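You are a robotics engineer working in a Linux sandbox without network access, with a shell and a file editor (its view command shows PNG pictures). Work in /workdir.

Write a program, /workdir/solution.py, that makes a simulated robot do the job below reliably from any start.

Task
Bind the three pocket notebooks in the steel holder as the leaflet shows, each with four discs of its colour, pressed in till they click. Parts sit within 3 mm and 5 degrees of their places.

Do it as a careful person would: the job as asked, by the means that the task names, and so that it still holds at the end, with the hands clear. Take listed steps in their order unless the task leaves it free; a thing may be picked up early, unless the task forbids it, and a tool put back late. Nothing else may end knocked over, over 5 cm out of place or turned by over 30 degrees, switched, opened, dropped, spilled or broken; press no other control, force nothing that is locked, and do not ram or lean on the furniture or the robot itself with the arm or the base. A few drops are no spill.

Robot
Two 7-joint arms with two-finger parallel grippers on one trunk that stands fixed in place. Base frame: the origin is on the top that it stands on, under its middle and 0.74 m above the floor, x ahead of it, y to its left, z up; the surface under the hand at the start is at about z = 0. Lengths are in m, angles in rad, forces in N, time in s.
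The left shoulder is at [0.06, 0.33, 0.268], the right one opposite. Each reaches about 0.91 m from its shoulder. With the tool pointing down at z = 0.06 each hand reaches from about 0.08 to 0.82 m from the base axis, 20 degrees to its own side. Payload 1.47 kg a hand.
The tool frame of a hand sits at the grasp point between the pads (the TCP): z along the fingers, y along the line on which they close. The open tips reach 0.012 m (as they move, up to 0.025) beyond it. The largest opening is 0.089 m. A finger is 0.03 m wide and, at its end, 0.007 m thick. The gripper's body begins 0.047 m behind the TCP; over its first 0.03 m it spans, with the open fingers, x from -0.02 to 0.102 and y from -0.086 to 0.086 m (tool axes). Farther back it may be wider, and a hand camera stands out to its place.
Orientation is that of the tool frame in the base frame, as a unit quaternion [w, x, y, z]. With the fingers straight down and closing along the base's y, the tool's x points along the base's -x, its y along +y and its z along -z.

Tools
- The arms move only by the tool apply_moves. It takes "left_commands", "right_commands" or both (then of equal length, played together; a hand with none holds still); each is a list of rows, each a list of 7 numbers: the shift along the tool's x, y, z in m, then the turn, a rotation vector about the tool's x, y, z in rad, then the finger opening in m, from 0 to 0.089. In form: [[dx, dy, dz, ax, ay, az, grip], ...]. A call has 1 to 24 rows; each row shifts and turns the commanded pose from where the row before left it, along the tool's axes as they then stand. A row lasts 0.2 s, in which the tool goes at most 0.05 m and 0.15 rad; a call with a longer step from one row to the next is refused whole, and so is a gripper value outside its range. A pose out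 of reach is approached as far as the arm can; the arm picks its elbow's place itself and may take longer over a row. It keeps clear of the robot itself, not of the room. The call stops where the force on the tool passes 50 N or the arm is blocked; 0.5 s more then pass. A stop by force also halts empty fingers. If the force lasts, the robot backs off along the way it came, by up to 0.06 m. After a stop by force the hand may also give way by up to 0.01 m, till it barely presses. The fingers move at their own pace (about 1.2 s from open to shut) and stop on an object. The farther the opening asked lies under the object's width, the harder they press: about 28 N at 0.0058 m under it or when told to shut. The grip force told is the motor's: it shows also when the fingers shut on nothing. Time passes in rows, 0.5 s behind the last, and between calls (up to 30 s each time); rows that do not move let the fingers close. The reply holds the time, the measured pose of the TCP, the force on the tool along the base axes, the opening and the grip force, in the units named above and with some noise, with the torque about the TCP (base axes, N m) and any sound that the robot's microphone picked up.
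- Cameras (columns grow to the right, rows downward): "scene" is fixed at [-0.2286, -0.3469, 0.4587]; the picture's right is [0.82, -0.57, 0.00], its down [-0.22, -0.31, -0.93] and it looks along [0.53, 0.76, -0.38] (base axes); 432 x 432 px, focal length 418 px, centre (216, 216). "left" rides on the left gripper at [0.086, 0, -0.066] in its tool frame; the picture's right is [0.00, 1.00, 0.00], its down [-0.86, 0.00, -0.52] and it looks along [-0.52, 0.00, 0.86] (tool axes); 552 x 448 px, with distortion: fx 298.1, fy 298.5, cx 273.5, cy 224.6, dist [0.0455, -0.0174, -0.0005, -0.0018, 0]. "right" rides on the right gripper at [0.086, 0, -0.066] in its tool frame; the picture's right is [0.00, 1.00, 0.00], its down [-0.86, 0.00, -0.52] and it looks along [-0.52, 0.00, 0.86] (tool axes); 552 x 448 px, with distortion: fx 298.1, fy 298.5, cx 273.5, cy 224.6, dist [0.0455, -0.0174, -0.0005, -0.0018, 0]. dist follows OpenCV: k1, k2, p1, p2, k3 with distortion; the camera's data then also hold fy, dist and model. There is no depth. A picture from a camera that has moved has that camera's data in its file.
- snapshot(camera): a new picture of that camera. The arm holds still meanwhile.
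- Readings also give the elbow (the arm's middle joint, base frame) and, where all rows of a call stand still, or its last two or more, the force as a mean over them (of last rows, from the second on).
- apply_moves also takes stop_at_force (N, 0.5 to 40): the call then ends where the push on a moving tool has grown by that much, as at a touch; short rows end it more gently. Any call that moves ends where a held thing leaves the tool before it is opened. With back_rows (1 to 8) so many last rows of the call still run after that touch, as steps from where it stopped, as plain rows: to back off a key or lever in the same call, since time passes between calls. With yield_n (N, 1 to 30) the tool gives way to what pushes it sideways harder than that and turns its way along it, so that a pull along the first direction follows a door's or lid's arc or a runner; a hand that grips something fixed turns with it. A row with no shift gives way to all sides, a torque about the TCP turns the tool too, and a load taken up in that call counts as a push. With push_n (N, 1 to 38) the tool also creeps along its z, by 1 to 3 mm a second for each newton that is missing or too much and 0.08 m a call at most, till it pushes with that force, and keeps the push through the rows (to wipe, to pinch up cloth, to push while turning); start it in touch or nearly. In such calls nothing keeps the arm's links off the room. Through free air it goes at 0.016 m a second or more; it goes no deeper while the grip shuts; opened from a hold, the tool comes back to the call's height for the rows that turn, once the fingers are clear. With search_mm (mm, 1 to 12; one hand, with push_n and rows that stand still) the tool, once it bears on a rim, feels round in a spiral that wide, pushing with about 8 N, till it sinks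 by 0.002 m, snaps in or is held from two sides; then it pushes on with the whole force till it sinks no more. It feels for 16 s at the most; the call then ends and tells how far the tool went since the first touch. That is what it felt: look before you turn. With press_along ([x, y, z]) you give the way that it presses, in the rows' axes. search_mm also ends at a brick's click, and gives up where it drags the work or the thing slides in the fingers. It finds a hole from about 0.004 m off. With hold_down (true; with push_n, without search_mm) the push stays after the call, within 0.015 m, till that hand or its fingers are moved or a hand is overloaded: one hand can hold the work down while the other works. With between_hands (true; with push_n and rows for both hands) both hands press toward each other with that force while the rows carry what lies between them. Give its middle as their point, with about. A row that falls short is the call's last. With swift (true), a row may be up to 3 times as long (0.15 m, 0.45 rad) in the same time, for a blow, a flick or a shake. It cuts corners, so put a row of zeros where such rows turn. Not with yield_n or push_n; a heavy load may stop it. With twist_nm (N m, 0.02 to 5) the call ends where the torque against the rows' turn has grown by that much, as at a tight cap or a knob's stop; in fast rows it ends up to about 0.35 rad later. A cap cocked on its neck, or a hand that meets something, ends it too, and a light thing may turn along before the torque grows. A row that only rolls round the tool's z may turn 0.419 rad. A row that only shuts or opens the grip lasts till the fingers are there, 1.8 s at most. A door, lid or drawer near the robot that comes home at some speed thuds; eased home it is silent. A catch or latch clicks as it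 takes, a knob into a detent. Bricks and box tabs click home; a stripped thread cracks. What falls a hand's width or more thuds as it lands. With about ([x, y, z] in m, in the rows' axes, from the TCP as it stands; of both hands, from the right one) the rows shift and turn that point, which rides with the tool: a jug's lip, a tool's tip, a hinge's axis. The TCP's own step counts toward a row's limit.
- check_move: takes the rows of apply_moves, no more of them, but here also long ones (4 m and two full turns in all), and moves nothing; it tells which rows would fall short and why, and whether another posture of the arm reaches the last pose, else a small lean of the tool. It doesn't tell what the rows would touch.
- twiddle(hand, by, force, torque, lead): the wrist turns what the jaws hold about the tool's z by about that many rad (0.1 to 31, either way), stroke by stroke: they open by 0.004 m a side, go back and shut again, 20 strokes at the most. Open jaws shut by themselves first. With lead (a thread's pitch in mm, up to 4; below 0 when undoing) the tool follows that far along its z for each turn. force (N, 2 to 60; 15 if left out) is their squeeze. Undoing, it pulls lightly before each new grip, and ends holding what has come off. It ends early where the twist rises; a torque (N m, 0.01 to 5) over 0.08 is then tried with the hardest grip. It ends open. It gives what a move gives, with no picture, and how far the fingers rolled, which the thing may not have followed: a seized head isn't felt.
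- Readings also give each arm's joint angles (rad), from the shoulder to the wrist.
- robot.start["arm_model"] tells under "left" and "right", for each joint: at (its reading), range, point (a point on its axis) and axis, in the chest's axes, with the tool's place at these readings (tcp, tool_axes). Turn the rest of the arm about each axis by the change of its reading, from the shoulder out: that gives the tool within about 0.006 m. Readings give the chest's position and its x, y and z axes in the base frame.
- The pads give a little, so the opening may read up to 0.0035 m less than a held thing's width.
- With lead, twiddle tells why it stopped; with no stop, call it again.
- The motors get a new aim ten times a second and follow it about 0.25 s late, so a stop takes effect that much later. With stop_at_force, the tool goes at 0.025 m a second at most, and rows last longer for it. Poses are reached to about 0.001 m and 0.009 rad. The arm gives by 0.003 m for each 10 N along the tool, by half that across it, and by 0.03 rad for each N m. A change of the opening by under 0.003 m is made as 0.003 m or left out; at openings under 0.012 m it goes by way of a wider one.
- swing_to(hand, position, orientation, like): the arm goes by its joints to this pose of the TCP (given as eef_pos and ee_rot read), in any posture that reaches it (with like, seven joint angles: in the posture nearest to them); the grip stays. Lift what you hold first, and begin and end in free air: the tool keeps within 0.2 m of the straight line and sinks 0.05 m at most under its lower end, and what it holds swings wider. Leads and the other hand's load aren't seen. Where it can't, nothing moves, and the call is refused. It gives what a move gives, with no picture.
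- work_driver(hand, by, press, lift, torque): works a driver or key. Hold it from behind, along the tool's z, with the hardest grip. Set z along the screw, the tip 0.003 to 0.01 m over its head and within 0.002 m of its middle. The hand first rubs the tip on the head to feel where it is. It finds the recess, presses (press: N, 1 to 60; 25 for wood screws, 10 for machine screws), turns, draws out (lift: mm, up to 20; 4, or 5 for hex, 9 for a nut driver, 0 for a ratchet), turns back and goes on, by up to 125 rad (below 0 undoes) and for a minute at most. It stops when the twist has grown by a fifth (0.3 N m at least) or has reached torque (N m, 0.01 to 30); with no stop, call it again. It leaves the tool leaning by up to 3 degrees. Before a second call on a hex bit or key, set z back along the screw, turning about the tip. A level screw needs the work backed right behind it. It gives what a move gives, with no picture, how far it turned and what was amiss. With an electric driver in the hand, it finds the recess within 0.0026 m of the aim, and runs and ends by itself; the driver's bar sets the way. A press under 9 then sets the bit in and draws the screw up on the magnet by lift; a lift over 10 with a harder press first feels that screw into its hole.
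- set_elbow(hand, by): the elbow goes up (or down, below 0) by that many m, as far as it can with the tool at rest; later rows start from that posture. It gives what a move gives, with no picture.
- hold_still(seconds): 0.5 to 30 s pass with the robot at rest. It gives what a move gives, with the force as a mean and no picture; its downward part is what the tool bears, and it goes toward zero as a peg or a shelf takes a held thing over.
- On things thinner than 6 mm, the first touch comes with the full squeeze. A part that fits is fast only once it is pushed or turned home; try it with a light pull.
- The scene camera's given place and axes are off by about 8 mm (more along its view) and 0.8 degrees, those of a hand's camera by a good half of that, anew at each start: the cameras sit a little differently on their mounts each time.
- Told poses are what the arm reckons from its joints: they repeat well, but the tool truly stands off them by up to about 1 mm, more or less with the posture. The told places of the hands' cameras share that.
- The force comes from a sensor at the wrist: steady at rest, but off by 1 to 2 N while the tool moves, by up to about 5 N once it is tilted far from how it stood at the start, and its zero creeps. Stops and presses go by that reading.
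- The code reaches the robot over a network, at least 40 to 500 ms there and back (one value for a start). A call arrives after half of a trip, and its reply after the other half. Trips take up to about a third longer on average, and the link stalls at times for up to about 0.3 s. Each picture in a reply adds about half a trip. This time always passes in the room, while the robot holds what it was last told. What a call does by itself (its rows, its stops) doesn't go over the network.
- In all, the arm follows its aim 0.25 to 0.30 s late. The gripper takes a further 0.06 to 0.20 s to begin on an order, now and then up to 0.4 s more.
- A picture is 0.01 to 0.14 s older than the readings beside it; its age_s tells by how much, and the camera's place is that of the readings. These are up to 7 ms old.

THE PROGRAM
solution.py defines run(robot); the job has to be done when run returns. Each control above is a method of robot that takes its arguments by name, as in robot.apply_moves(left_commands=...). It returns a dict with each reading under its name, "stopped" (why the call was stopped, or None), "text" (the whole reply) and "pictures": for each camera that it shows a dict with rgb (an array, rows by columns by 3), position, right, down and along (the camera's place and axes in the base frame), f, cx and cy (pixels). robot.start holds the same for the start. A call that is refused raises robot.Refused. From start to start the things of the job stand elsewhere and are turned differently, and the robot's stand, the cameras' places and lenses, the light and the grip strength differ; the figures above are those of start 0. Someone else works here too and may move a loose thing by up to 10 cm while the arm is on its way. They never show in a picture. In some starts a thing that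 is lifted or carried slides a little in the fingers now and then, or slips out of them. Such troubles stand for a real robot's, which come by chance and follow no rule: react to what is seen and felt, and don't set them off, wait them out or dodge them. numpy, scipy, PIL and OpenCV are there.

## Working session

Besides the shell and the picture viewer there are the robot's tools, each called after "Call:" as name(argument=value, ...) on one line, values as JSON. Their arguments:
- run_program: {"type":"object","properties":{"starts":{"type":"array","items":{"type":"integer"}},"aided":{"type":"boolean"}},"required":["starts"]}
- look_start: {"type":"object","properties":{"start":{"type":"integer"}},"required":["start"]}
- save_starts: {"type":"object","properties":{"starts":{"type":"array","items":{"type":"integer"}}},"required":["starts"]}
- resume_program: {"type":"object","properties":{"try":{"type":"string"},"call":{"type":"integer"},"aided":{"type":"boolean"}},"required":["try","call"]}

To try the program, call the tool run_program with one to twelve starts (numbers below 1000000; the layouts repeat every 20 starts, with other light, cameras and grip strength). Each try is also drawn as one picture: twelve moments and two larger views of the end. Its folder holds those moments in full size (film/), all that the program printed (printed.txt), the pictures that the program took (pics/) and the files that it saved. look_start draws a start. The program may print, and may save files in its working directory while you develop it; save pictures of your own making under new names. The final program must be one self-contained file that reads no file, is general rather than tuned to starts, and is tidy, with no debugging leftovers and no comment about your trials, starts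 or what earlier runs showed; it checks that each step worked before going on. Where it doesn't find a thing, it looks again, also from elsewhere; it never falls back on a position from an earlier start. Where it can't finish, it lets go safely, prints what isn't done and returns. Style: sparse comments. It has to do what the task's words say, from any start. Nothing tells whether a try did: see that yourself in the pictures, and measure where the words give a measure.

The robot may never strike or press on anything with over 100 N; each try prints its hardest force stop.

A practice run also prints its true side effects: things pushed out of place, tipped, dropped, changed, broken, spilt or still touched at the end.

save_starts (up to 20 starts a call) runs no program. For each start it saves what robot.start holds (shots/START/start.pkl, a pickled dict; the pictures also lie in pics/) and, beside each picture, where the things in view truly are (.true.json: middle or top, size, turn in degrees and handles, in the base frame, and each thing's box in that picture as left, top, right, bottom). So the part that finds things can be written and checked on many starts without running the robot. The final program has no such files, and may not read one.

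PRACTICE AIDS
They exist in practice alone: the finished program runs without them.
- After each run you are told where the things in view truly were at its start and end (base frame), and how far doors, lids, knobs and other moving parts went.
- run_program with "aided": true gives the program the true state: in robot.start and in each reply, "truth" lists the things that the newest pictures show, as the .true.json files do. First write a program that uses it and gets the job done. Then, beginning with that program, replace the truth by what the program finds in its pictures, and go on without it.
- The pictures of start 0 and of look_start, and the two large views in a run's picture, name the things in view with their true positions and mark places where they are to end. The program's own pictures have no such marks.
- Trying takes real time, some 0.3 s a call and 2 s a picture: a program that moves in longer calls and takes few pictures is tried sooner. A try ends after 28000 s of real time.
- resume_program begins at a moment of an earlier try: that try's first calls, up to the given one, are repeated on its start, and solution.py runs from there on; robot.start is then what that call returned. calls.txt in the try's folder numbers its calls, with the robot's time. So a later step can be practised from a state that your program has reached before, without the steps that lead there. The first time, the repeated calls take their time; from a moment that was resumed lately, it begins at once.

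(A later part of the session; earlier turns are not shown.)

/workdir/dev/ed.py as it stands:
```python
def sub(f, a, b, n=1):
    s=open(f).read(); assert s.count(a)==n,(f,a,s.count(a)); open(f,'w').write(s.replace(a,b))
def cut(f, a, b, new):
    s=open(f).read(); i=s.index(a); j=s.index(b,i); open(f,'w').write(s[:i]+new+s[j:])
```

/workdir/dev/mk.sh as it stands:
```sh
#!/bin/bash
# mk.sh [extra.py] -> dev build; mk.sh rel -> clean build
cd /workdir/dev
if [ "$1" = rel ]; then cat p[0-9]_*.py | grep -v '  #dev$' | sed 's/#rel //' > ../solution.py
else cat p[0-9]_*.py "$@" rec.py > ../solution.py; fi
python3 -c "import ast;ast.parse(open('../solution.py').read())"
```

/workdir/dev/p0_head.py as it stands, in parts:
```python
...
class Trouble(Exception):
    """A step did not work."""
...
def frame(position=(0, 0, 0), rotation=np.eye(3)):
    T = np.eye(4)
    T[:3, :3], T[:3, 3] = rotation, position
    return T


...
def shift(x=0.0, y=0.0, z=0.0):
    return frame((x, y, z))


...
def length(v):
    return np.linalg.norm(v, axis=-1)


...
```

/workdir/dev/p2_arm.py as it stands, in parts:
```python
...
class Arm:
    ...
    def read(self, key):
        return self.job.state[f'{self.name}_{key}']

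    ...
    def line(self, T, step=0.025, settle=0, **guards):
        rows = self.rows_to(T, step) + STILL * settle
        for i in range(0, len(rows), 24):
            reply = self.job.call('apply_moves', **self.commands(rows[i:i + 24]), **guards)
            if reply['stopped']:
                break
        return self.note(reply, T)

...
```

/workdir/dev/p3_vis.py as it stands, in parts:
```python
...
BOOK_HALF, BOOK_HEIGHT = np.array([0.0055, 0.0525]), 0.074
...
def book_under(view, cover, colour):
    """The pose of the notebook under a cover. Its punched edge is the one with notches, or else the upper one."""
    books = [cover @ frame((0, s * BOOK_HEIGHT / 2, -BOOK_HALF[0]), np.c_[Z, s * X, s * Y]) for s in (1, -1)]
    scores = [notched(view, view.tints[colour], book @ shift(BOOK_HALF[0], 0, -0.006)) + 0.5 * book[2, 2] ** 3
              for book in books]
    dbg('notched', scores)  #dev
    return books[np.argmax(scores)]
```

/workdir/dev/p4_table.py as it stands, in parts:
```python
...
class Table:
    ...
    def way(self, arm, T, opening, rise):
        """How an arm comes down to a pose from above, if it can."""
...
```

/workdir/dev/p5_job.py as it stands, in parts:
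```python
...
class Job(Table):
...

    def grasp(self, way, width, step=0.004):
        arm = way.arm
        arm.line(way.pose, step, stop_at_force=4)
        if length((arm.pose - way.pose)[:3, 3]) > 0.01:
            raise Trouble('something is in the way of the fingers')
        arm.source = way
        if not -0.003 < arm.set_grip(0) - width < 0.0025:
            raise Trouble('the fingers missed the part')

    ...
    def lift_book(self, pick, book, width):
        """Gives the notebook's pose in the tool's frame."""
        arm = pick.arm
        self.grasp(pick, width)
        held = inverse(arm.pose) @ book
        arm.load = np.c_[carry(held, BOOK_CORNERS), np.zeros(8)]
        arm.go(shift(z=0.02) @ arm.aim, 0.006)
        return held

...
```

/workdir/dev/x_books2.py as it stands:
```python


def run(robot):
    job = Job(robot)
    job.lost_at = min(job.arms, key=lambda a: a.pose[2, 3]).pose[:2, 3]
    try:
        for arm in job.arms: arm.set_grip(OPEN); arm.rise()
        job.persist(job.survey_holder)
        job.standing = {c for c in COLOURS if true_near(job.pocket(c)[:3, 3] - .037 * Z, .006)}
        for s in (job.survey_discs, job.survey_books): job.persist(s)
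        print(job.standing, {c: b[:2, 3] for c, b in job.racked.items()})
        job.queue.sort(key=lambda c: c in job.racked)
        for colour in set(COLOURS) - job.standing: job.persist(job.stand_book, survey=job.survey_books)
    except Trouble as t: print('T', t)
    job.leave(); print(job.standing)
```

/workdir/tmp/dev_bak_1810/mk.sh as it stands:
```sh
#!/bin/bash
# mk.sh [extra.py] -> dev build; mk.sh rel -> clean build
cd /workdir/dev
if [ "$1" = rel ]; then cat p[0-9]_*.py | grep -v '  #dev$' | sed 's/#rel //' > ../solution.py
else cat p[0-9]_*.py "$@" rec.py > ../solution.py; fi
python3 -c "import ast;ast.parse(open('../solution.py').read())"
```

Call:
run_program(starts=[5,8,10,11,12,13,14,15,16,17,18,19], aided=true)

```text
start 5: the program ran to its end; ended at 255 s after 153 calls; force stops 0; side effects: none; picture: runs/053_start5/film.png
truly, at the start (base frame, m): pocket notebook middle [0.295, 0.265, 0.049], turned -74.0 degrees; pocket notebook middle [0.357, 0.283, 0.049], turned -74.0 degrees; pocket notebook middle [0.232, 0.247, 0.049], turned -74.0 degrees; binding disc middle [0.128, -0.041, 0.026], turned -92.0 degrees; binding disc middle [0.123, -0.155, 0.026], turned -92.0 degrees; binding disc middle [0.187, -0.12, 0.026], turned -92.0 degrees; binding disc middle [0.25, -0.084, 0.026], turned -92.0 degrees; binding disc middle [0.125, -0.117, 0.026], turned -92.0 degrees; binding disc middle [0.19, -0.044, 0.026], turned -92.0 degrees; binding disc middle [0.185, -0.158, 0.026], turned -92.0 degrees; binding disc middle [0.252, -0.046, 0.026], turned -92.0 degrees; binding disc middle [0.126, -0.079, 0.026], turned -92.0 degrees; binding disc middle [0.188, -0.082, 0.026], turned -92.0 degrees; binding disc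 middle [0.249, -0.122, 0.026], turned -92.0 degrees; binding disc middle [0.247, -0.16, 0.026], turned -92.0 degrees; thumb nut middle [0.357, -0.31, 0.017], turned 90.0 degrees
truly, at the end (base frame, m): pocket notebook middle [0.222, 0.076, 0.045], turned -90.0 degrees; pocket notebook middle [0.287, 0.075, 0.045], turned -90.0 degrees; pocket notebook middle [0.352, 0.074, 0.045], turned -90.0 degrees; binding disc middle [0.128, -0.041, 0.026], turned -92.0 degrees; binding disc middle [0.123, -0.155, 0.026], turned -92.0 degrees; binding disc middle [0.187, -0.12, 0.026], turned -92.0 degrees; binding disc middle [0.25, -0.084, 0.026], turned -92.0 degrees; binding disc middle [0.125, -0.117, 0.026], turned -92.0 degrees; binding disc middle [0.19, -0.044, 0.026], turned -92.0 degrees; binding disc middle [0.185, -0.158, 0.026], turned -92.0 degrees; binding disc middle [0.252, -0.046, 0.026], turned -92.0 degrees; binding disc middle [0.126, -0.079, 0.026], turned -92.0 degrees; binding disc middle [0.188, -0.082, 0.026], turned -92.0 degrees; binding disc middle [0.249, -0.122, 0.026], turned -92.0 degrees; binding disc middle [0.247, -0.16, 0.026], turned -92.0 degrees; short punch pin middle [0.352, -0.449, 0.03], turned -90.0 degrees
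setback: DROP
setback: DROP
setback: DROP
book high blue 0.026
book high blue 0.0257
{'yellow', 'red', 'blue'} [0, 0, 0]

start 8: the program ran to its end; ended at 239 s after 125 calls; force stops 0; side effects: none; picture: runs/053_start8/film.png
truly, at the start (base frame, m): pocket notebook middle [0.333, 0.469, 0.049], turned -103.0 degrees; pocket notebook middle [0.396, 0.455, 0.049], turned -103.0 degrees; pocket notebook middle [0.269, 0.484, 0.049], turned -103.0 degrees; binding disc middle [0.22, 0.103, 0.026], turned -83.0 degrees; binding disc middle [0.233, -0.01, 0.026], turned -83.0 degrees; binding disc middle [0.29, 0.035, 0.026], turned -83.0 degrees; binding disc middle [0.347, 0.08, 0.026], turned -83.0 degrees; binding disc middle [0.229, 0.028, 0.026], turned -83.0 degrees; binding disc middle [0.281, 0.11, 0.026], turned -83.0 degrees; binding disc middle [0.295, -0.003, 0.026], turned -83.0 degrees; binding disc middle [0.343, 0.117, 0.026], turned -83.0 degrees; binding disc middle [0.224, 0.065, 0.026], turned -83.0 degrees; binding disc middle [0.286, 0.073, 0.026], turned -83.0 degrees; binding disc middle [0.352, 0.042, 0.026], turned -83.0 degrees; binding disc middle [0.356, 0.004, 0.026], turned -83.0 degrees; disc rack middle [0.287, 0.053, 0.01], turned -83.0 degrees
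truly, at the end (base frame, m): pocket notebook middle [0.272, 0.275, 0.045], turned -90.0 degrees; pocket notebook middle [0.337, 0.275, 0.045], turned -90.0 degrees; pocket notebook middle [0.402, 0.274, 0.045], turned -90.0 degrees; binding disc middle [0.22, 0.103, 0.026], turned -83.0 degrees; binding disc middle [0.233, -0.01, 0.026], turned -83.0 degrees; binding disc middle [0.29, 0.035, 0.026], turned -83.0 degrees; binding disc middle [0.347, 0.08, 0.026], turned -83.0 degrees; binding disc middle [0.229, 0.028, 0.026], turned -83.0 degrees; binding disc middle [0.281, 0.11, 0.026], turned -83.0 degrees; binding disc middle [0.295, -0.003, 0.026], turned -83.0 degrees; binding disc middle [0.343, 0.117, 0.026], turned -83.0 degrees; binding disc middle [0.224, 0.065, 0.026], turned -83.0 degrees; binding disc middle [0.286, 0.073, 0.026], turned -83.0 degrees; binding disc middle [0.352, 0.042, 0.026], turned -83.0 degrees; binding disc middle [0.356, 0.004, 0.026], turned -83.0 degrees; short punch pin middle [0.402, -0.357, 0.03], turned -90.0 degrees
setback: DROP
setback: DROP
setback: DROP
{'blue', 'red', 'yellow'} [0, 0, 0]

start 10: the program ran to its end; ended at 267 s after 184 calls; force stops 0; side effects: none; picture: runs/053_start10/film.png
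truly, at the start (base frame, m): pocket notebook middle [0.365, 0.471, 0.049], turned -65.0 degrees; pocket notebook middle [0.424, 0.498, 0.049], turned -65.0 degrees; pocket notebook middle [0.306, 0.443, 0.049], turned -65.0 degrees; binding disc middle [0.25, 0.069, 0.026], turned -64.0 degrees; binding disc middle [0.3, -0.034, 0.026], turned -64.0 degrees; binding disc middle [0.339, 0.027, 0.026], turned -64.0 degrees; binding disc middle [0.379, 0.089, 0.026], turned -64.0 degrees; binding disc middle [0.283, 0.0, 0.026], turned -64.0 degrees; binding disc middle [0.306, 0.096, 0.026], turned -64.0 degrees; binding disc middle [0.356, -0.007, 0.026], turned -64.0 degrees; binding disc middle [0.362, 0.123, 0.026], turned -64.0 degrees; binding disc middle [0.267, 0.035, 0.026], turned -64.0 degrees; binding disc middle [0.323, 0.062, 0.026], turned -64.0 degrees; binding disc middle [0.395, 0.054, 0.026], turned -64.0 degrees; binding disc middle [0.412, 0.02, 0.026], turned -64.0 degrees; thumb nut middle [0.407, -0.11, 0.017], turned 90.0 degrees
truly, at the end (base frame, m): pocket notebook middle [0.272, 0.274, 0.045], turned -90.0 degrees; pocket notebook middle [0.337, 0.276, 0.045], turned -90.0 degrees; pocket notebook middle [0.402, 0.274, 0.045], turned -90.0 degrees; binding disc middle [0.25, 0.069, 0.026], turned -64.0 degrees; binding disc middle [0.3, -0.034, 0.026], turned -64.0 degrees; binding disc middle [0.339, 0.027, 0.026], turned -64.0 degrees; binding disc middle [0.379, 0.089, 0.026], turned -64.0 degrees; binding disc middle [0.283, 0.0, 0.026], turned -64.0 degrees; binding disc middle [0.306, 0.096, 0.026], turned -64.0 degrees; binding disc middle [0.356, -0.007, 0.026], turned -64.0 degrees; binding disc middle [0.362, 0.123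, 0.026], turned -64.0 degrees; binding disc middle [0.267, 0.035, 0.026], turned -64.0 degrees; binding disc middle [0.323, 0.062, 0.026], turned -64.0 degrees; binding disc middle [0.395, 0.054, 0.026], turned -64.0 degrees; binding disc middle [0.412, 0.02, 0.026], turned -64.0 degrees; short punch pin middle [0.402, -0.357, 0.03], turned -90.0 degrees
setback: DROP
slid red [ -0.4   0.3 -30.4] 0.017
setback: DROP
setback: DROP
stray blue [0.3563 0.4225 0.0342] tilt 4 share 0.79 [('pock', [0.356, 0.422, 0.032], -61.0, 90)]
fallen [0.356  0.4223 0.0287] [ 0.8876  0.4562 -0.0633] [('pock', [0.356, 0.422, 0.032], -61.0, 90)] #130
relay 12 left 0.089 0.4 [-0.0477 -0.0455 -0.9978]
passed right True
{'blue', 'yellow', 'red'} [0, 0, 0]

start 11: the program ran to its end; ended at 520 s after 340 calls; force stops 0; side effects: none; picture: runs/053_start11/film.png
truly, at the start (base frame, m): pocket notebook middle [0.32, 0.543, 0.049], turned -120.0 degrees; pocket notebook middle [0.376, 0.511, 0.049], turned -120.0 degrees; pocket notebook middle [0.264, 0.576, 0.049], turned -120.0 degrees; binding disc middle [0.222, 0.112, 0.026], turned -55.0 degrees; binding disc middle [0.288, 0.019, 0.026], turned -55.0 degrees; binding disc middle [0.316, 0.086, 0.026], turned -55.0 degrees; binding disc middle [0.345, 0.152, 0.026], turned -55.0 degrees; binding disc middle [0.266, 0.05, 0.026], turned -55.0 degrees; binding disc middle [0.273, 0.148, 0.026], turned -55.0 degrees; binding disc middle [0.338, 0.055, 0.026], turned -55.0 degrees; binding disc middle [0.324, 0.184, 0.026], turned -55.0 degrees; binding disc middle [0.244, 0.081, 0.026], turned -55.0 degrees; binding disc middle [0.295, 0.117, 0.026], turned -55.0 degrees; binding disc middle [0.367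, 0.121, 0.026], turned -55.0 degrees; binding disc middle [0.389, 0.09, 0.026], turned -55.0 degrees; notebook rack middle [0.32, 0.543, 0.013], turned -120.0 degrees
truly, at the end (base frame, m): pocket notebook middle [0.272, 0.325, 0.045], turned -90.0 degrees; pocket notebook middle [0.337, 0.325, 0.045], turned -90.0 degrees; pocket notebook middle [0.353, 0.428, 0.062], turned -124.0 degrees; binding disc middle [0.222, 0.112, 0.026], turned -55.0 degrees; binding disc middle [0.288, 0.019, 0.026], turned -55.0 degrees; binding disc middle [0.316, 0.086, 0.026], turned -55.0 degrees; binding disc middle [0.345, 0.152, 0.026], turned -55.0 degrees; binding disc middle [0.266, 0.05, 0.026], turned -55.0 degrees; binding disc middle [0.273, 0.148, 0.026], turned -55.0 degrees; binding disc middle [0.338, 0.055, 0.026], turned -55.0 degrees; binding disc middle [0.324, 0.184, 0.026], turned -55.0 degrees; binding disc middle [0.244, 0.081, 0.026], turned -55.0 degrees; binding disc middle [0.295, 0.117, 0.026], turned -55.0 degrees; binding disc middle [0.367, 0.121, 0.026], turned -55.0 degrees; binding disc middle [0.389, 0.09, 0.026], turned -55.0 degrees; short punch pin middle [0.402, -0.307, 0.03], turned -90.0 degrees
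setback: DROP
setback: DROP
stray yellow [0.3468 0.5281 0.038 ] tilt 2 share 0.98 [('pock', [0.348, 0.528, 0.032], -120.0, 90)]
fallen [0.347  0.528  0.0325] [-0.8579  0.5123 -0.0384] [('pock', [0.348, 0.528, 0.032], -120.0, 90)] #104
relay 11 left 0.089 0.37 [ 0.0395 -0.0089 -0.9992]
passed right True
setback: DROP
setback: the blue notebook is not where it was
stray blue [0.3529 0.4307 0.0547] tilt 87 share 0.73 [('pock', [0.353, 0.428, 0.062], -124.0, 16)]
stray blue [0.3557 0.4282 0.0561] tilt 87 share 0.75 [('pock', [0.353, 0.428, 0.062], -124.0, 16)]
stray blue [0.3557 0.4282 0.0561] tilt 87 share 0.75 [('pock', [0.353, 0.428, 0.062], -124.0, 16)]
setback: a blue part is not found
setback: the blue notebook is not where it was
stray blue [0.3518 0.4296 0.0548] tilt 87 share 0.73 [('pock', [0.353, 0.428, 0.062], -124.0, 16)]
stray blue [0.3559 0.4286 0.0555] tilt 87 share 0.77 [('pock', [0.353, 0.428, 0.062], -124.0, 16)]
fallen [0.3604 0.4255 0.0553] [0.1871 0.1994 0.9619] [('pock', [0.353, 0.428, 0.062], -124.0, 16)] #286
setback: something is in the way of the fingers
stray blue [0.3573 0.4283 0.0565] tilt 88 share 0.55 [('pock', [0.353, 0.428, 0.062], -124.0, 16)]
stray blue [0.3521 0.4295 0.0539] tilt 87 share 0.54 [('pock', [0.353, 0.428, 0.062], -124.0, 16)]
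stray blue [0.3582 0.4292 0.06  ] tilt 89 share 0.87 [('pock', [0.353, 0.428, 0.062], -124.0, 16)]
fallen [0.3628 0.4261 0.0599] [0.1807 0.2511 0.9509] [('pock', [0.353, 0.428, 0.062], -124.0, 16)] #331
setback: something is in the way of the fingers
T something is in the way of the fingers
{'yellow', 'red'} [0, 0]

start 12: the program ran to its end; ended at 352 s after 196 calls; force stops 0; side effects: none; picture: runs/053_start12/film.png
truly, at the start (base frame, m): pocket notebook middle [0.216, 0.457, 0.049], turned -81.0 degrees; pocket notebook middle [0.281, 0.467, 0.049], turned -81.0 degrees; binding disc middle [0.115, 0.12, 0.026], turned -85.0 degrees; binding disc middle [0.125, 0.006, 0.026], turned -85.0 degrees; binding disc middle [0.242, 0.093, 0.026], turned -85.0 degrees; binding disc middle [0.187, 0.012, 0.026], turned -85.0 degrees; binding disc middle [0.239, 0.13, 0.026], turned -85.0 degrees; binding disc middle [0.246, 0.055, 0.026], turned -85.0 degrees; binding disc middle [0.249, 0.017, 0.026], turned -85.0 degrees; leaflet middle [0.566, 0.351, 0.133], turned -94.0 degrees; thumb nut middle [0.357, -0.11, 0.017], turned 90.0 degrees; urethane buffer middle [0.297, -0.11, 0.02], turned -90.0 degrees; thumb nut middle [0.357, -0.17, 0.017], turned 90.0 degrees; peg board middle [0.297, -0.14, 0.011], turned -90.0 degrees; urethane buffer middle [0.297, -0.17, 0.02], turned -90.0 degrees; notebook rack middle [0.216, 0.457, 0.013], turned -81.0 degrees
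truly, at the end (base frame, m): pocket notebook middle [0.222, 0.276, 0.045], turned -90.0 degrees; pocket notebook middle [0.287, 0.274, 0.045], turned -90.0 degrees; pocket notebook middle [0.352, 0.275, 0.045], turned -90.0 degrees; binding disc middle [0.115, 0.12, 0.026], turned -85.0 degrees; binding disc middle [0.125, 0.006, 0.026], turned -85.0 degrees; binding disc middle [0.184, 0.049, 0.026], turned -85.0 degrees; binding disc middle [0.242, 0.093, 0.026], turned -85.0 degrees; binding disc middle [0.122, 0.044, 0.026], turned -85.0 degrees; binding disc middle [0.177, 0.125, 0.026], turned -85.0 degrees; binding disc middle [0.187, 0.012, 0.026], turned -85.0 degrees; binding disc middle [0.239, 0.13, 0.026], turned -85.0 degrees; binding disc middle [0.119, 0.082, 0.026], turned -85.0 degrees; binding disc middle [0.181, 0.087, 0.026], turned -85.0 degrees; binding disc middle [0.246, 0.055, 0.026], turned -85.0 degrees; binding disc middle [0.249, 0.017, 0.026], turned -85.0 degrees; short punch pin middle [0.352, -0.357, 0.03], turned -90.0 degrees
setback: DROP
stray red [0.189  0.4637 0.0423] tilt 22 share 0.91 [('pock', [0.188, 0.46, 0.041], -81.0, 72)]
fallen [0.1869 0.4638 0.0372] [-0.9122 -0.183   0.3665] [('pock', [0.188, 0.46, 0.041], -81.0, 72)] #82
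slid red [ 1.6 -8.3  2.9] 0.0
setback: DROP
setback: DROP
{'yellow', 'red', 'blue'} [0, 0, 0]

start 13: the program ran to its end; ended at 217 s after 159 calls; force stops 0; side effects: none; picture: runs/053_start13/film.png
truly, at the start (base frame, m): pocket notebook middle [0.32, 0.541, 0.049], turned -72.0 degrees; pocket notebook middle [0.382, 0.561, 0.049], turned -72.0 degrees; pocket notebook middle [0.258, 0.522, 0.049], turned -72.0 degrees; binding disc middle [0.282, 0.197, 0.026], turned -90.0 degrees; binding disc middle [0.283, 0.083, 0.026], turned -90.0 degrees; binding disc middle [0.344, 0.121, 0.026], turned -90.0 degrees; binding disc middle [0.406, 0.159, 0.026], turned -90.0 degrees; binding disc middle [0.282, 0.121, 0.026], turned -90.0 degrees; binding disc middle [0.344, 0.197, 0.026], turned -90.0 degrees; binding disc middle [0.345, 0.083, 0.026], turned -90.0 degrees; binding disc middle [0.406, 0.197, 0.026], turned -90.0 degrees; binding disc middle [0.282, 0.159, 0.026], turned -90.0 degrees; binding disc middle [0.344, 0.159, 0.026], turned -90.0 degrees; binding disc middle [0.406, 0.121, 0.026], turned -90.0 degrees; binding disc middle [0.407, 0.083, 0.026], turned -90.0 degrees; notebook rack middle [0.32, 0.541, 0.013], turned -72.0 degrees
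truly, at the end (base frame, m): pocket notebook middle [0.272, 0.324, 0.045], turned -90.0 degrees; pocket notebook middle [0.337, 0.325, 0.045], turned -90.0 degrees; pocket notebook middle [0.402, 0.325, 0.045], turned -90.0 degrees; binding disc middle [0.282, 0.197, 0.026], turned -90.0 degrees; binding disc middle [0.283, 0.083, 0.026], turned -90.0 degrees; binding disc middle [0.344, 0.121, 0.026], turned -90.0 degrees; binding disc middle [0.406, 0.159, 0.026], turned -90.0 degrees; binding disc middle [0.282, 0.121, 0.026], turned -90.0 degrees; binding disc middle [0.344, 0.197, 0.026], turned -90.0 degrees; binding disc middle [0.345, 0.083, 0.026], turned -90.0 degrees; binding disc middle [0.406, 0.197, 0.026], turned -90.0 degrees; binding disc middle [0.282, 0.159, 0.026], turned -90.0 degrees; binding disc middle [0.344, 0.159, 0.026], turned -90.0 degrees; binding disc middle [0.406, 0.121, 0.026], turned -90.0 degrees; binding disc middle [0.407, 0.083, 0.026], turned -90.0 degrees; short punch pin middle [0.402, -0.307, 0.03], turned -90.0 degrees
setback: DROP
setback: DROP
setback: DROP
{'yellow', 'red', 'blue'} [0, 0, 0]

start 14: the program ran to its end; ended at 201 s after 130 calls; force stops 0; side effects: none; picture: runs/053_start14/film.png
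truly, at the start (base frame, m): pocket notebook middle [0.302, 0.514, 0.049], turned -102.0 degrees; pocket notebook middle [0.366, 0.5, 0.049], turned -102.0 degrees; binding disc middle [0.255, 0.162, 0.026], turned -88.0 degrees; binding disc middle [0.259, 0.048, 0.026], turned -88.0 degrees; binding disc middle [0.32, 0.089, 0.026], turned -88.0 degrees; binding disc middle [0.38, 0.129, 0.026], turned -88.0 degrees; binding disc middle [0.258, 0.086, 0.026], turned -88.0 degrees; binding disc middle [0.316, 0.165, 0.026], turned -88.0 degrees; binding disc middle [0.321, 0.051, 0.026], turned -88.0 degrees; binding disc middle [0.378, 0.167, 0.026], turned -88.0 degrees; binding disc middle [0.256, 0.124, 0.026], turned -88.0 degrees; binding disc middle [0.318, 0.127, 0.026], turned -88.0 degrees; binding disc middle [0.382, 0.091, 0.026], turned -88.0 degrees; binding disc middle [0.383, 0.053, 0.026], turned -88.0 degrees; leaflet middle [0.537, 0.208, 0.133], turned -94.0 degrees; thumb nut middle [0.357, -0.06, 0.017], turned 90.0 degrees
truly, at the end (base frame, m): pocket notebook middle [0.222, 0.326, 0.045], turned -90.0 degrees; pocket notebook middle [0.287, 0.326, 0.045], turned -90.0 degrees; pocket notebook middle [0.352, 0.326, 0.045], turned -90.0 degrees; binding disc middle [0.255, 0.162, 0.026], turned -88.0 degrees; binding disc middle [0.259, 0.048, 0.026], turned -88.0 degrees; binding disc middle [0.32, 0.089, 0.026], turned -88.0 degrees; binding disc middle [0.38, 0.129, 0.026], turned -88.0 degrees; binding disc middle [0.258, 0.086, 0.026], turned -88.0 degrees; binding disc middle [0.316, 0.165, 0.026], turned -88.0 degrees; binding disc middle [0.321, 0.051, 0.026], turned -88.0 degrees; binding disc middle [0.378, 0.167, 0.026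], turned -88.0 degrees; binding disc middle [0.256, 0.124, 0.026], turned -88.0 degrees; binding disc middle [0.318, 0.127, 0.026], turned -88.0 degrees; binding disc middle [0.382, 0.091, 0.026], turned -88.0 degrees; binding disc middle [0.383, 0.053, 0.026], turned -88.0 degrees; short punch pin middle [0.352, -0.307, 0.03], turned -90.0 degrees
setback: DROP
setback: DROP
setback: DROP
{'blue', 'red', 'yellow'} [0, 0, 0]

start 15: the program ran to its end; ended at 595 s after 365 calls; force stops 0; side effects: none; picture: runs/053_start15/film.png
truly, at the start (base frame, m): pocket notebook middle [0.29, 0.246, 0.049], turned -87.0 degrees; pocket notebook middle [0.354, 0.249, 0.049], turned -87.0 degrees; pocket notebook middle [0.225, 0.243, 0.049], turned -87.0 degrees; binding disc middle [0.262, -0.079, 0.026], turned -117.0 degrees; binding disc middle [0.211, -0.18, 0.026], turned -117.0 degrees; binding disc middle [0.283, -0.174, 0.026], turned -117.0 degrees; binding disc middle [0.356, -0.168, 0.026], turned -117.0 degrees; binding disc middle [0.228, -0.146, 0.026], turned -117.0 degrees; binding disc middle [0.317, -0.106, 0.026], turned -117.0 degrees; binding disc middle [0.266, -0.208, 0.026], turned -117.0 degrees; binding disc middle [0.373, -0.134, 0.026], turned -117.0 degrees; binding disc middle [0.245, -0.112, 0.026], turned -117.0 degrees; binding disc middle [0.3, -0.14, 0.026], turned -117.0 degrees; binding disc middle [0.339, -0.202, 0.026], turned -117.0 degrees; binding disc middle [0.321, -0.236, 0.026], turned -117.0 degrees; leaflet middle [0.581, 0.146, 0.133], turned -100.0 degrees
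truly, at the end (base frame, m): pocket notebook middle [0.244, 0.241, 0.039], turned -88.0 degrees; pocket notebook middle [0.287, 0.075, 0.045], turned -90.0 degrees; pocket notebook middle [0.201, 0.239, 0.049], turned -88.0 degrees; binding disc middle [0.262, -0.079, 0.026], turned -117.0 degrees; binding disc middle [0.211, -0.18, 0.026], turned -117.0 degrees; binding disc middle [0.283, -0.174, 0.026], turned -117.0 degrees; binding disc middle [0.356, -0.168, 0.026], turned -117.0 degrees; binding disc middle [0.228, -0.146, 0.026], turned -117.0 degrees; binding disc middle [0.317, -0.106, 0.026], turned -117.0 degrees; binding disc middle [0.266, -0.208, 0.026], turned -117.0 degrees; binding disc middle [0.373, -0.134, 0.026], turned -117.0 degrees; binding disc middle [0.245, -0.112, 0.026], turned -117.0 degrees; binding disc middle [0.3, -0.14, 0.026], turned -117.0 degrees; binding disc middle [0.339, -0.202, 0.026], turned -117.0 degrees; binding disc middle [0.321, -0.236, 0.026], turned -117.0 degrees; short punch pin middle [0.352, -0.449, 0.03], turned -90.0 degrees
setback: DROP
stray red [0.2633 0.2455 0.0425] tilt 22 share 0.82 [('pock', [0.262, 0.245, 0.038], -87.0, 72)]
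fallen [0.2613 0.2453 0.0374] [-0.9285 -0.0005  0.3713] [('pock', [0.262, 0.245, 0.038], -87.0, 72)] #75
setback: no hand gets at the fallen red notebook
setback: DROP
setback: the fingers missed the part
setback: the fingers missed the part
setback: the fingers missed the part
setback: the fingers missed the part
setback: the fingers missed the part
setback: the fingers missed the part
T the fingers missed the part
{'yellow'} [0]

start 16: the program ran to its end; ended at 327 s after 214 calls; force stops 0; side effects: none; picture: runs/053_start16/film.png
truly, at the start (base frame, m): pocket notebook middle [0.323, 0.52, 0.049], turned -72.0 degrees; pocket notebook middle [0.199, 0.48, 0.049], turned -72.0 degrees; binding disc middle [0.253, 0.085, 0.026], turned -76.0 degrees; binding disc middle [0.28, -0.026, 0.026], turned -76.0 degrees; binding disc middle [0.331, 0.026, 0.026], turned -76.0 degrees; binding disc middle [0.382, 0.077, 0.026], turned -76.0 degrees; binding disc middle [0.271, 0.011, 0.026], turned -76.0 degrees; binding disc middle [0.313, 0.1, 0.026], turned -76.0 degrees; binding disc middle [0.34, -0.011, 0.026], turned -76.0 degrees; binding disc middle [0.373, 0.114, 0.026], turned -76.0 degrees; binding disc middle [0.262, 0.048, 0.026], turned -76.0 degrees; binding disc middle [0.322, 0.063, 0.026], turned -76.0 degrees; binding disc middle [0.391, 0.04, 0.026], turned -76.0 degrees; binding disc middle [0.4, 0.003, 0.026], turned -76.0 degrees; disc rack middle [0.325, 0.044, 0.01], turned -76.0 degrees; leaflet middle [0.584, 0.31, 0.133], turned -103.0 degrees
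truly, at the end (base frame, m): pocket notebook middle [0.272, 0.275, 0.045], turned -90.0 degrees; pocket notebook middle [0.337, 0.276, 0.045], turned -90.0 degrees; pocket notebook middle [0.402, 0.275, 0.045], turned -90.0 degrees; binding disc middle [0.253, 0.085, 0.026], turned -76.0 degrees; binding disc middle [0.28, -0.026, 0.026], turned -76.0 degrees; binding disc middle [0.331, 0.026, 0.026], turned -76.0 degrees; binding disc middle [0.382, 0.077, 0.026], turned -76.0 degrees; binding disc middle [0.271, 0.011, 0.026], turned -76.0 degrees; binding disc middle [0.313, 0.1, 0.026], turned -76.0 degrees; binding disc middle [0.34, -0.011, 0.026], turned -76.0 degrees; binding disc middle [0.373, 0.114, 0.026], turned -76.0 degrees; binding disc middle [0.262, 0.048, 0.026], turned -76.0 degrees; binding disc middle [0.322, 0.063, 0.026], turned -76.0 degrees; binding disc middle [0.391, 0.04, 0.026], turned -76.0 degrees; binding disc middle [0.4, 0.003, 0.026], turned -76.0 degrees; short punch pin middle [0.402, -0.357, 0.03], turned -90.0 degrees
setback: DROP
setback: DROP
stray yellow [0.3398 0.2832 0.062 ] tilt 90 share 0.87 [('pock', [0.338, 0.28, 0.075], -72.0, 0)]
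fallen [0.3346 0.2816 0.062 ] [-0.0005 -0.0109  0.9999] [('pock', [0.338, 0.28, 0.075], -72.0, 0)] #125
setback: DROP
{'blue', 'yellow', 'red'} [0, 0, 0]

start 17: the program ran to its end; ended at 355 s after 209 calls; force stops 0; side effects: none; picture: runs/053_start17/film.png
truly, at the start (base frame, m): pocket notebook middle [0.165, 0.132, 0.049], turned -63.0 degrees; pocket notebook middle [0.223, 0.161, 0.049], turned -63.0 degrees; pocket notebook middle [0.107, 0.102, 0.049], turned -63.0 degrees; binding disc middle [0.291, -0.237, 0.026], turned -78.0 degrees; binding disc middle [0.299, -0.274, 0.026], turned -78.0 degrees; binding disc middle [0.307, -0.311, 0.026], turned -78.0 degrees; short punch pin middle [0.352, -0.549, 0.03], turned -90.0 degrees; leaflet middle [0.532, 0.039, 0.133], turned -94.0 degrees; thumb nut middle [0.357, -0.47, 0.017], turned 90.0 degrees; long punch pin middle [0.352, -0.585, 0.032], turned -90.0 degrees; thumb nut middle [0.357, -0.41, 0.017], turned 90.0 degrees; urethane buffer middle [0.297, -0.47, 0.02], turned -90.0 degrees; urethane buffer middle [0.297, -0.41, 0.02], turned -90.0 degrees; long punch pin middle [0.352, -0.621, 0.032], turned -90.0 degrees; peg board middle [0.297, -0.44, 0.011], turned -90.0 degrees; short punch pin middle [0.352, -0.657, 0.03], turned -90.0 degrees
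truly, at the end (base frame, m): pocket notebook middle [0.223, -0.025, 0.045], turned -90.0 degrees; pocket notebook middle [0.287, -0.025, 0.045], turned -90.0 degrees; pocket notebook middle [0.352, -0.025, 0.045], turned -90.0 degrees; binding disc middle [0.162, -0.226, 0.026], turned -78.0 degrees; binding disc middle [0.186, -0.337, 0.026], turned -78.0 degrees; binding disc middle [0.239, -0.287, 0.026], turned -78.0 degrees; binding disc middle [0.291, -0.237, 0.026], turned -78.0 degrees; binding disc middle [0.178, -0.3, 0.026], turned -78.0 degrees; binding disc middle [0.222, -0.213, 0.026], turned -78.0 degrees; binding disc middle [0.247, -0.324, 0.026], turned -78.0 degrees; binding disc middle [0.283, -0.2, 0.026], turned -78.0 degrees; binding disc middle [0.17, -0.263, 0.026], turned -78.0 degrees; binding disc middle [0.23, -0.25, 0.026], turned -78.0 degrees; binding disc middle [0.299, -0.274, 0.026], turned -78.0 degrees; binding disc middle [0.307, -0.311, 0.026], turned -78.0 degrees; short punch pin middle [0.352, -0.549, 0.03], turned -90.0 degrees
setback: DROP
setback: DROP
stray yellow [0.2459 0.0446 0.0467] tilt 68 share 0.82 [('pock', [0.242, 0.043, 0.045], -90.0, 18)]
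fallen [0.2408 0.0446 0.0447] [-0.368   0.0107  0.9298] [('pock', [0.242, 0.043, 0.045], -90.0, 18)] #125
setback: DROP
{'blue', 'yellow', 'red'} [0, 0, 0]

start 18: the program ran to its end; ended at 247 s after 142 calls; force stops 0; side effects: none; picture: runs/053_start18/film.png
truly, at the start (base frame, m): pocket notebook middle [0.237, 0.292, 0.049], turned -115.0 degrees; pocket notebook middle [0.296, 0.265, 0.049], turned -115.0 degrees; pocket notebook middle [0.178, 0.32, 0.049], turned -115.0 degrees; binding disc middle [0.106, -0.073, 0.026], turned -82.0 degrees; binding disc middle [0.121, -0.186, 0.026], turned -82.0 degrees; binding disc middle [0.178, -0.14, 0.026], turned -82.0 degrees; binding disc middle [0.234, -0.094, 0.026], turned -82.0 degrees; binding disc middle [0.116, -0.148, 0.026], turned -82.0 degrees; binding disc middle [0.168, -0.065, 0.026], turned -82.0 degrees; binding disc middle [0.183, -0.178, 0.026], turned -82.0 degrees; binding disc middle [0.229, -0.057, 0.026], turned -82.0 degrees; binding disc middle [0.111, -0.111, 0.026], turned -82.0 degrees; binding disc middle [0.173, -0.103, 0.026], turned -82.0 degrees; binding disc middle [0.239, -0.132, 0.026], turned -82.0 degrees; binding disc middle [0.244, -0.17, 0.026], turned -82.0 degrees; leaflet middle [0.555, -0.022, 0.133], turned -75.0 degrees
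truly, at the end (base frame, m): pocket notebook middle [0.222, 0.075, 0.045], turned -90.0 degrees; pocket notebook middle [0.287, 0.076, 0.045], turned -90.0 degrees; pocket notebook middle [0.352, 0.075, 0.045], turned -90.0 degrees; binding disc middle [0.106, -0.073, 0.026], turned -82.0 degrees; binding disc middle [0.121, -0.186, 0.026], turned -82.0 degrees; binding disc middle [0.178, -0.14, 0.026], turned -82.0 degrees; binding disc middle [0.234, -0.094, 0.026], turned -82.0 degrees; binding disc middle [0.116, -0.148, 0.026], turned -82.0 degrees; binding disc middle [0.168, -0.065, 0.026], turned -82.0 degrees; binding disc middle [0.183, -0.178, 0.026], turned -82.0 degrees; binding disc middle [0.229, -0.057, 0.026], turned -82.0 degrees; binding disc middle [0.111, -0.111, 0.026], turned -82.0 degrees; binding disc middle [0.173, -0.103, 0.026], turned -82.0 degrees; binding disc middle [0.239, -0.132, 0.026], turned -82.0 degrees; binding disc middle [0.244, -0.17, 0.026], turned -82.0 degrees; short punch pin middle [0.352, -0.449, 0.03], turned -90.0 degrees
setback: DROP
setback: DROP
setback: DROP
{'yellow', 'red', 'blue'} [0, 0, 0]

start 19: the program ran to its end; ended at 340 s after 182 calls; force stops 0; side effects: none; picture: runs/053_start19/film.png
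truly, at the start (base frame, m): pocket notebook middle [0.19, 0.482, 0.049], turned -64.0 degrees; pocket notebook middle [0.248, 0.511, 0.049], turned -64.0 degrees; pocket notebook middle [0.131, 0.453, 0.049], turned -64.0 degrees; binding disc middle [0.19, 0.178, 0.026], turned -104.0 degrees; binding disc middle [0.162, 0.068, 0.026], turned -104.0 degrees; binding disc middle [0.232, 0.089, 0.026], turned -104.0 degrees; binding disc middle [0.301, 0.111, 0.026], turned -104.0 degrees; binding disc middle [0.172, 0.105, 0.026], turned -104.0 degrees; binding disc middle [0.251, 0.163, 0.026], turned -104.0 degrees; binding disc middle [0.222, 0.053, 0.026], turned -104.0 degrees; binding disc middle [0.311, 0.148, 0.026], turned -104.0 degrees; binding disc middle [0.181, 0.142, 0.026], turned -104.0 degrees; binding disc middle [0.241, 0.126, 0.026], turned -104.0 degrees; binding disc middle [0.292, 0.074, 0.026], turned -104.0 degrees; binding disc middle [0.282, 0.037, 0.026], turned -104.0 degrees; thumb nut middle [0.357, -0.06, 0.017], turned 90.0 degrees
truly, at the end (base frame, m): pocket notebook middle [0.222, 0.324, 0.045], turned -90.0 degrees; pocket notebook middle [0.287, 0.325, 0.045], turned -90.0 degrees; pocket notebook middle [0.352, 0.326, 0.045], turned 90.0 degrees; binding disc middle [0.19, 0.178, 0.026], turned -104.0 degrees; binding disc middle [0.162, 0.068, 0.026], turned -104.0 degrees; binding disc middle [0.232, 0.089, 0.026], turned -104.0 degrees; binding disc middle [0.301, 0.111, 0.026], turned -104.0 degrees; binding disc middle [0.172, 0.105, 0.026], turned -104.0 degrees; binding disc middle [0.251, 0.163, 0.026], turned -104.0 degrees; binding disc middle [0.222, 0.053, 0.026], turned -104.0 degrees; binding disc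 middle [0.311, 0.148, 0.026], turned -104.0 degrees; binding disc middle [0.181, 0.142, 0.026], turned -104.0 degrees; binding disc middle [0.241, 0.126, 0.026], turned -104.0 degrees; binding disc middle [0.292, 0.074, 0.026], turned -104.0 degrees; binding disc middle [0.282, 0.037, 0.026], turned -104.0 degrees; short punch pin middle [0.352, -0.307, 0.03], turned -90.0 degrees
setback: DROP
setback: DROP
setback: DROP
stray blue [0.206  0.4808 0.0367] tilt 1 share 0.82 [('pock', [0.206, 0.48, 0.032], 15.0, 90)]
fallen [0.206  0.4809 0.0312] [-0.2242  0.9745  0.0042] [('pock', [0.206, 0.48, 0.032], 15.0, 90), ('note', [0.189, 0.482, 0.013], -64.0, 0)] #131
relay 6 left 0.089 0.61 [ 0.0138  0.0074 -0.9999]
passed right True
{'yellow', 'red', 'blue'} [0, 0, 0]
```

```bash
cd /workdir/runs; grep -n 'missed' 053_start15/trace.txt | head -3; n=$(grep -n 'missed' 053_start15/trace.txt | head -1 | cut -d: -f1); sed -n "$((n-12)),$((n+4))p" 053_start15/trace.txt | cut -c1-260; grep -B3 -A1 'missed' 053_start15/trace.txt | cut -c1-220 | tail -30; echo; grep -A12 '^fallen' 053_start11/trace.txt | tail -28 | cut -c1-220; grep -A12 '^fallen' 053_start16/trace.txt | cut -c1-200
```

```text
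260:setback: the fingers missed the part
322:setback: the fingers missed the part
383:setback: the fingers missed the part
    standing [ 0.0003 -0.0001  0.0007] [ 0.0011 -0.     -0.0005] 1.0
    BOOK blue left 1.013561720294455 0.9796945096473256 -0.0014844237555271384 -0.2500000000000001
  #163 apply l t254 2  [0.3236, 0.4741, 0.3282] F [0.1, -0.2, -0.1] op 0.0276 0.1  
  #164 apply r t254 1  [0.2889, 0.0722, 0.1422] F [-0.1, 0.1, -0.1] op 0.0281 0.1  
  #165 swing r t256 0  [0.3535, -0.3896, 0.3278] F [0.0, -0.1, -0.3] op 0.0281 0.1 q [-0.2, -0.61, -0.0, 2.3, -0.0, 1.45, 0.0] dq 0.00 
  #166 swing l t259 0  [0.2102, 0.2401, 0.189] F [0.2, -0.4, 0.1] op 0.0276 0.1 q [0.63, -0.97, 0.12, 2.86, -0.09, 1.41, -0.82] dq 0.00 
  #167 check_move every row is in reach
  #168 apply l t260 5  [0.2106, 0.2412, 0.1272] F [0.0, -0.3, 0.0] op 0.0276 0.0  
  #169 snapshot left
    racked [0.0009 0.0005 0.    ] 0.003339418250710019 0.8142857142857143
  #170 apply l t264 13 {'stop_at_force': 4} [0.2121, 0.2404, 0.0826] F [-0.4, -0.5, 0.3] op 0.0276 0.1  {'stopped': 'stopped in row 13 (left hand): touch'}
  #171 apply l t266 2  [0.2133, 0.24, 0.0842] F [1.9, 0.0, 4.7] op 0.0139 27.8  
setback: the fingers missed the part
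   at stand_book () #171 [('pock', [0.259, 0.245, 0.039], -88.0, 70), ('pock', [0.216, 0.242, 0.051], -88.0, 8)]
  #172 apply l t268 2  [0.2142, 0.2402, 0.0849] F [0.1, -0.5, -0.2] op 0.0281 0.0  
  #173 apply l t269 3  [0.212, 0.2414, 0.1427] F [0.2, -0.5, -0.3] op 0.0281 0.0  
  #174 swing l t271 0  [0.2172, 0.3081, 0.3158] F [-0.1, -0.8, 0.0] op 0.0281 0.0 q [0.09, -1.36, -0.02, 2.67, 0.04, 1.63, -0.31] dq 0.01 
  #209 apply l t332 13 {'stop_at_force': 4} [0.211, 0.2394, 0.0823] F [0.1, -0.3, 0.6] op 0.0288 0.3  {'stopped': 'stopped in row 13 (left hand): touch'}
  #210 apply l t334 2  [0.2115, 0.2397, 0.0841] F [1.4, 0.1, 5.4] op 0.0139 28.2  
setback: the fingers missed the part
   at stand_book () #210 [('pock', [0.257, 0.244, 0.039], -88.0, 70)]
--
    racked [0.0005 0.0001 0.    ] 0.001915429410125527 0.7714285714285715
  #247 apply l t396 13 {'stop_at_force': 4} [0.2064, 0.2397, 0.0828] F [-0.1, -0.2, 1.1] op 0.0281 0.1  {'stopped': 'stopped in row 13 (left hand): touch'}
  #248 apply l t397 2  [0.2083, 0.2392, 0.0845] F [-0.3, -0.4, 6.5] op 0.0137 27.7  
setback: the fingers missed the part
   at stand_book () #248 [('pock', [0.254, 0.244, 0.04], -88.0, 70)]
--
    racked [0.0003 0.0002 0.    ] 0.002239620121323907 0.8142857142857143
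  #285 apply l t458 13 {'stop_at_force': 4} [0.2037, 0.2396, 0.0828] F [-1.0, 0.0, 1.7] op 0.0276 0.0  {'stopped': 'stopped in row 13 (left hand): touch'}
  #286 apply l t460 2  [0.2052, 0.2389, 0.0844] F [1.9, 1.6, 5.1] op 0.0137 28.2  
setback: the fingers missed the part
   at stand_book () #286 [('pock', [0.251, 0.243, 0.039], -88.0, 70)]
--
    racked [ 0.0005 -0.0001  0.    ] 0.0026634573137398546 0.8
  #323 apply l t523 13 {'stop_at_force': 4} [0.2007, 0.238, 0.0825] F [0.0, -0.4, 0.3] op 0.0276 0.0  {'stopped': 'stopped in row 13 (left hand): touch'}
  #324 apply l t524 2  [0.2022, 0.2376, 0.0842] F [2.1, 1.1, 4.4] op 0.0137 27.0  
setback: the fingers missed the part
   at stand_book () #324 [('pock', [0.248, 0.242, 0.04], -88.0, 70)]
--
    racked [ 0.0004 -0.      0.    ] 0.002831069444568353 0.8
  #361 apply l t588 13 {'stop_at_force': 4} [0.1976, 0.2366, 0.0821] F [-0.3, -0.4, 0.8] op 0.0276 0.0  {'stopped': 'stopped in row 13 (left hand): touch'}
  #362 apply l t590 2  [0.199, 0.236, 0.0841] F [1.3, 0.1, 4.1] op 0.0139 27.7  
setback: the fingers missed the part
   at stand_book () #362 [('pock', [0.244, 0.241, 0.04], -88.0, 70)]
T the fingers missed the part
  #363 apply l t591 2  [0.1987, 0.236, 0.0843] F [0.3, -0.6, -0.3] op 0.0276 0.1  

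--
fallen [0.3604 0.4255 0.0553] [0.1871 0.1994 0.9619] [('pock', [0.353, 0.428, 0.062], -124.0, 16)] #286
  #287 apply l t444 2  [0.3449, 0.4393, 0.1996] F [-0.1, 0.1, 0.0] op 0.0276 0.0  
  #288 swing l t447 0  [0.3629, 0.4261, 0.1957] F [-0.2, -0.1, 0.0] op 0.0276 0.0 q [-0.35, -0.45, 0.05, 2.56, 0.0, 1.08, 0.68] dq 0.03 
  #289 check_move every row is in reach
  #290 apply l t449 4  [0.3626, 0.426, 0.1558] F [-0.3, -0.1, -0.1] op 0.0276 0.0  
  #291 snapshot left
    trace 0.23076923076923078 0.3 0.4714285714285714
    closer [0.3558 0.4296 0.0622] [0.1596 0.1446 0.9765] 0.4714285714285714
  #292 apply l t450 2  [0.3699, 0.4345, 0.1243] F [-0.2, 0.0, 0.1] op 0.0276 0.0  
  #293 apply l t452 11 {'stop_at_force': 4} [0.3705, 0.4345, 0.1236] F [-0.3, 0.1, 0.6] op 0.0276 0.2  {'stopped': 'stopped in row 2 (left hand): touch'}
setback: something is in the way of the fingers
   at stand_book () #293 [('pock', [0.353, 0.428, 0.062], -124.0, 16)]
  #294 apply l t452 1  [0.3697, 0.4343, 0.1436] F [-0.2, 0.2, 0.0] op 0.0276 0.1  
--
fallen [0.3628 0.4261 0.0599] [0.1807 0.2511 0.9509] [('pock', [0.353, 0.428, 0.062], -124.0, 16)] #331
  #332 apply l t510 2  [0.3458, 0.4416, 0.2045] F [-0.2, -0.2, -0.1] op 0.0281 0.1  
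  #333 swing l t512 0  [0.3677, 0.4334, 0.1976] F [-0.4, 0.0, -0.3] op 0.0281 0.1 q [-0.43, -0.24, 0.0, 2.35, 0.16, 1.3, 0.49] dq 0.03 
  #334 check_move every row is in reach
  #335 apply l t514 4  [0.3678, 0.4333, 0.1576] F [-0.3, 0.1, 0.0] op 0.0281 0.1  
  #336 snapshot left
    trace 0.2 0.3 0.3188405797101449
    closer [0.3621 0.4244 0.0515] [0.1769 0.2453 0.9532] 0.2
  #337 apply l t515 2  [0.376, 0.4435, 0.1253] F [-0.4, 0.1, -0.1] op 0.0281 0.2  
  #338 apply l t517 10 {'stop_at_force': 4} [0.3743, 0.4416, 0.1201] F [-0.6, -0.1, 0.8] op 0.0281 0.3  {'stopped': 'stopped in row 3 (left hand): touch'}
setback: something is in the way of the fingers
   at stand_book () #338 [('pock', [0.353, 0.428, 0.062], -124.0, 16)]
T something is in the way of the fingers
fallen [0.3346 0.2816 0.062 ] [-0.0005 -0.0109  0.9999] [('pock', [0.338, 0.28, 0.075], -72.0, 0)] #125
  #126 apply r t204 2  [0.3544, -0.3898, 0.3277] F [0.0, 0.1, -0.4] op 0.0276 0.0  
  #127 swing l t206 0  [0.111, 0.626, 0.3285] F [-0.1, 0.1, 0.0] op 0.0883 0.1 q [-1.36, -0.61, -0.03, 2.3, -0.02, 1.45, 0.02] dq 0.04 
  #128 swing r t208 0  [0.5062, -0.0983, 0.3292] F [-0.1, 0.0, -0.7] op 0.0276 0.0 q [0.39, 0.08, 0.1, 1.66, -0.02, 1.41, -0.35] dq 0.09 
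  #129 swing r t210 0  [0.3347, 0.2817, 0.2011] F [0.3, -0.2, -0.8] op 0.0276 0.0 q [1.13, 0.77, 0.03, 1.0, -0.01, 1.36, -0.72] dq 0.02 
  #130 check_move every row is in reach
  #131 apply r t211 4  [0.3348, 0.2811, 0.1609] F [-0.2, -0.1, -0.5] op 0.0276 0.2  
  #132 snapshot right
    trace 0.6 1.0 1.0
    closer [0.3384 0.279  0.074 ] [-0.0067  0.0087  0.9999] 1.0
  #133 apply r t213 1  [0.3382, 0.2794, 0.143] F [-0.3, -0.2, -0.7] op 0.0276 0.0  
  #134 apply r t216 10 {'stop_at_force': 4} [0.3379, 0.2792, 0.1029] F [-0.2, 0.0, -0.5] op 0.0276 0.0  
  #135 apply r t218 2  [0.3381, 0.2792, 0.1029] F [-0.2, -0.1, -0.4] op 0.0113 27.7  
```

```bash
cd /workdir/dev; cat > /tmp/e.py <<'E'
exec(open('/workdir/dev/ed.py').read())
sub('p5_job.py','''    def grasp(self, way, width, step=0.004):
        arm = way.arm
        arm.line(way.pose, step, stop_at_force=4)
        if length((arm.pose - way.pose)[:3, 3]) > 0.01:
            raise Trouble('something is in the way of the fingers')
''','''    def grasp(self, way, width, step, back_off=0):
        arm = way.arm
        touched = not arm.line(way.pose, step, stop_at_force=4)
        if length((arm.pose - way.pose)[:3, 3]) > 0.01:
            raise Trouble('something is in the way of the fingers')
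        if touched and back_off:
            arm.line(arm.pose @ shift(z=-back_off))
''')
sub('p5_job.py','''        self.grasp(pick, width)
''','''        self.grasp(pick, width, 0.004, back_off=0.005)
''')
sub('p3_vis.py','''    books = [cover @ frame((0, s * BOOK_HEIGHT / 2, -BOOK_HALF[0]), np.c_[Z, s * X, s * Y]) for s in (1, -1)]
''','''    depth = np.interp(cover[2, 2], (0.1, 0.45), (0, BOOK_HALF[0]))
    books = [cover @ frame((0, s * BOOK_HEIGHT / 2, -depth), np.c_[Z, s * X, s * Y]) for s in (1, -1)]
''')
E
python3 /tmp/e.py; ./mk.sh x_books2.py; grep -A1 'DROP' ../runs/053_start11/trace.txt ../runs/053_start15/trace.txt | cut -c1-150
```

```text
../runs/053_start11/trace.txt:setback: DROP
../runs/053_start11/trace.txt-   at stand_book () #26 []
--
../runs/053_start11/trace.txt:setback: DROP
../runs/053_start11/trace.txt-   at stand_book () #61 [('pock', [0.348, 0.528, 0.032], -120.0, 90)]
--
../runs/053_start11/trace.txt:setback: DROP
../runs/053_start11/trace.txt-   at stand_book () #168 [('pock', [0.353, 0.428, 0.062], -124.0, 16)]
--
../runs/053_start15/trace.txt:setback: DROP
../runs/053_start15/trace.txt-   at stand_book () #28 [('pock', [0.262, 0.245, 0.038], -87.0, 72)]
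--
../runs/053_start15/trace.txt:setback: DROP
../runs/053_start15/trace.txt-   at stand_book () #111 [('pock', [0.262, 0.245, 0.038], -87.0, 72)]
```

```bash
cd /workdir/dev; grep -n 'back_off' p5_job.py; grep -n 'depth = np.interp' p3_vis.py; ./mk.sh x_books2.py; ls ../runs | tail -3
```

```text
107:    def grasp(self, way, width, step, back_off=0):
112:        if touched and back_off:
113:            arm.line(arm.pose @ shift(z=-back_off))
220:        self.grasp(pick, width, 0.004, back_off=0.005)
427:    depth = np.interp(cover[2, 2], (0.1, 0.45), (0, BOOK_HALF[0]))
053_start19
053_start5
053_start8
```

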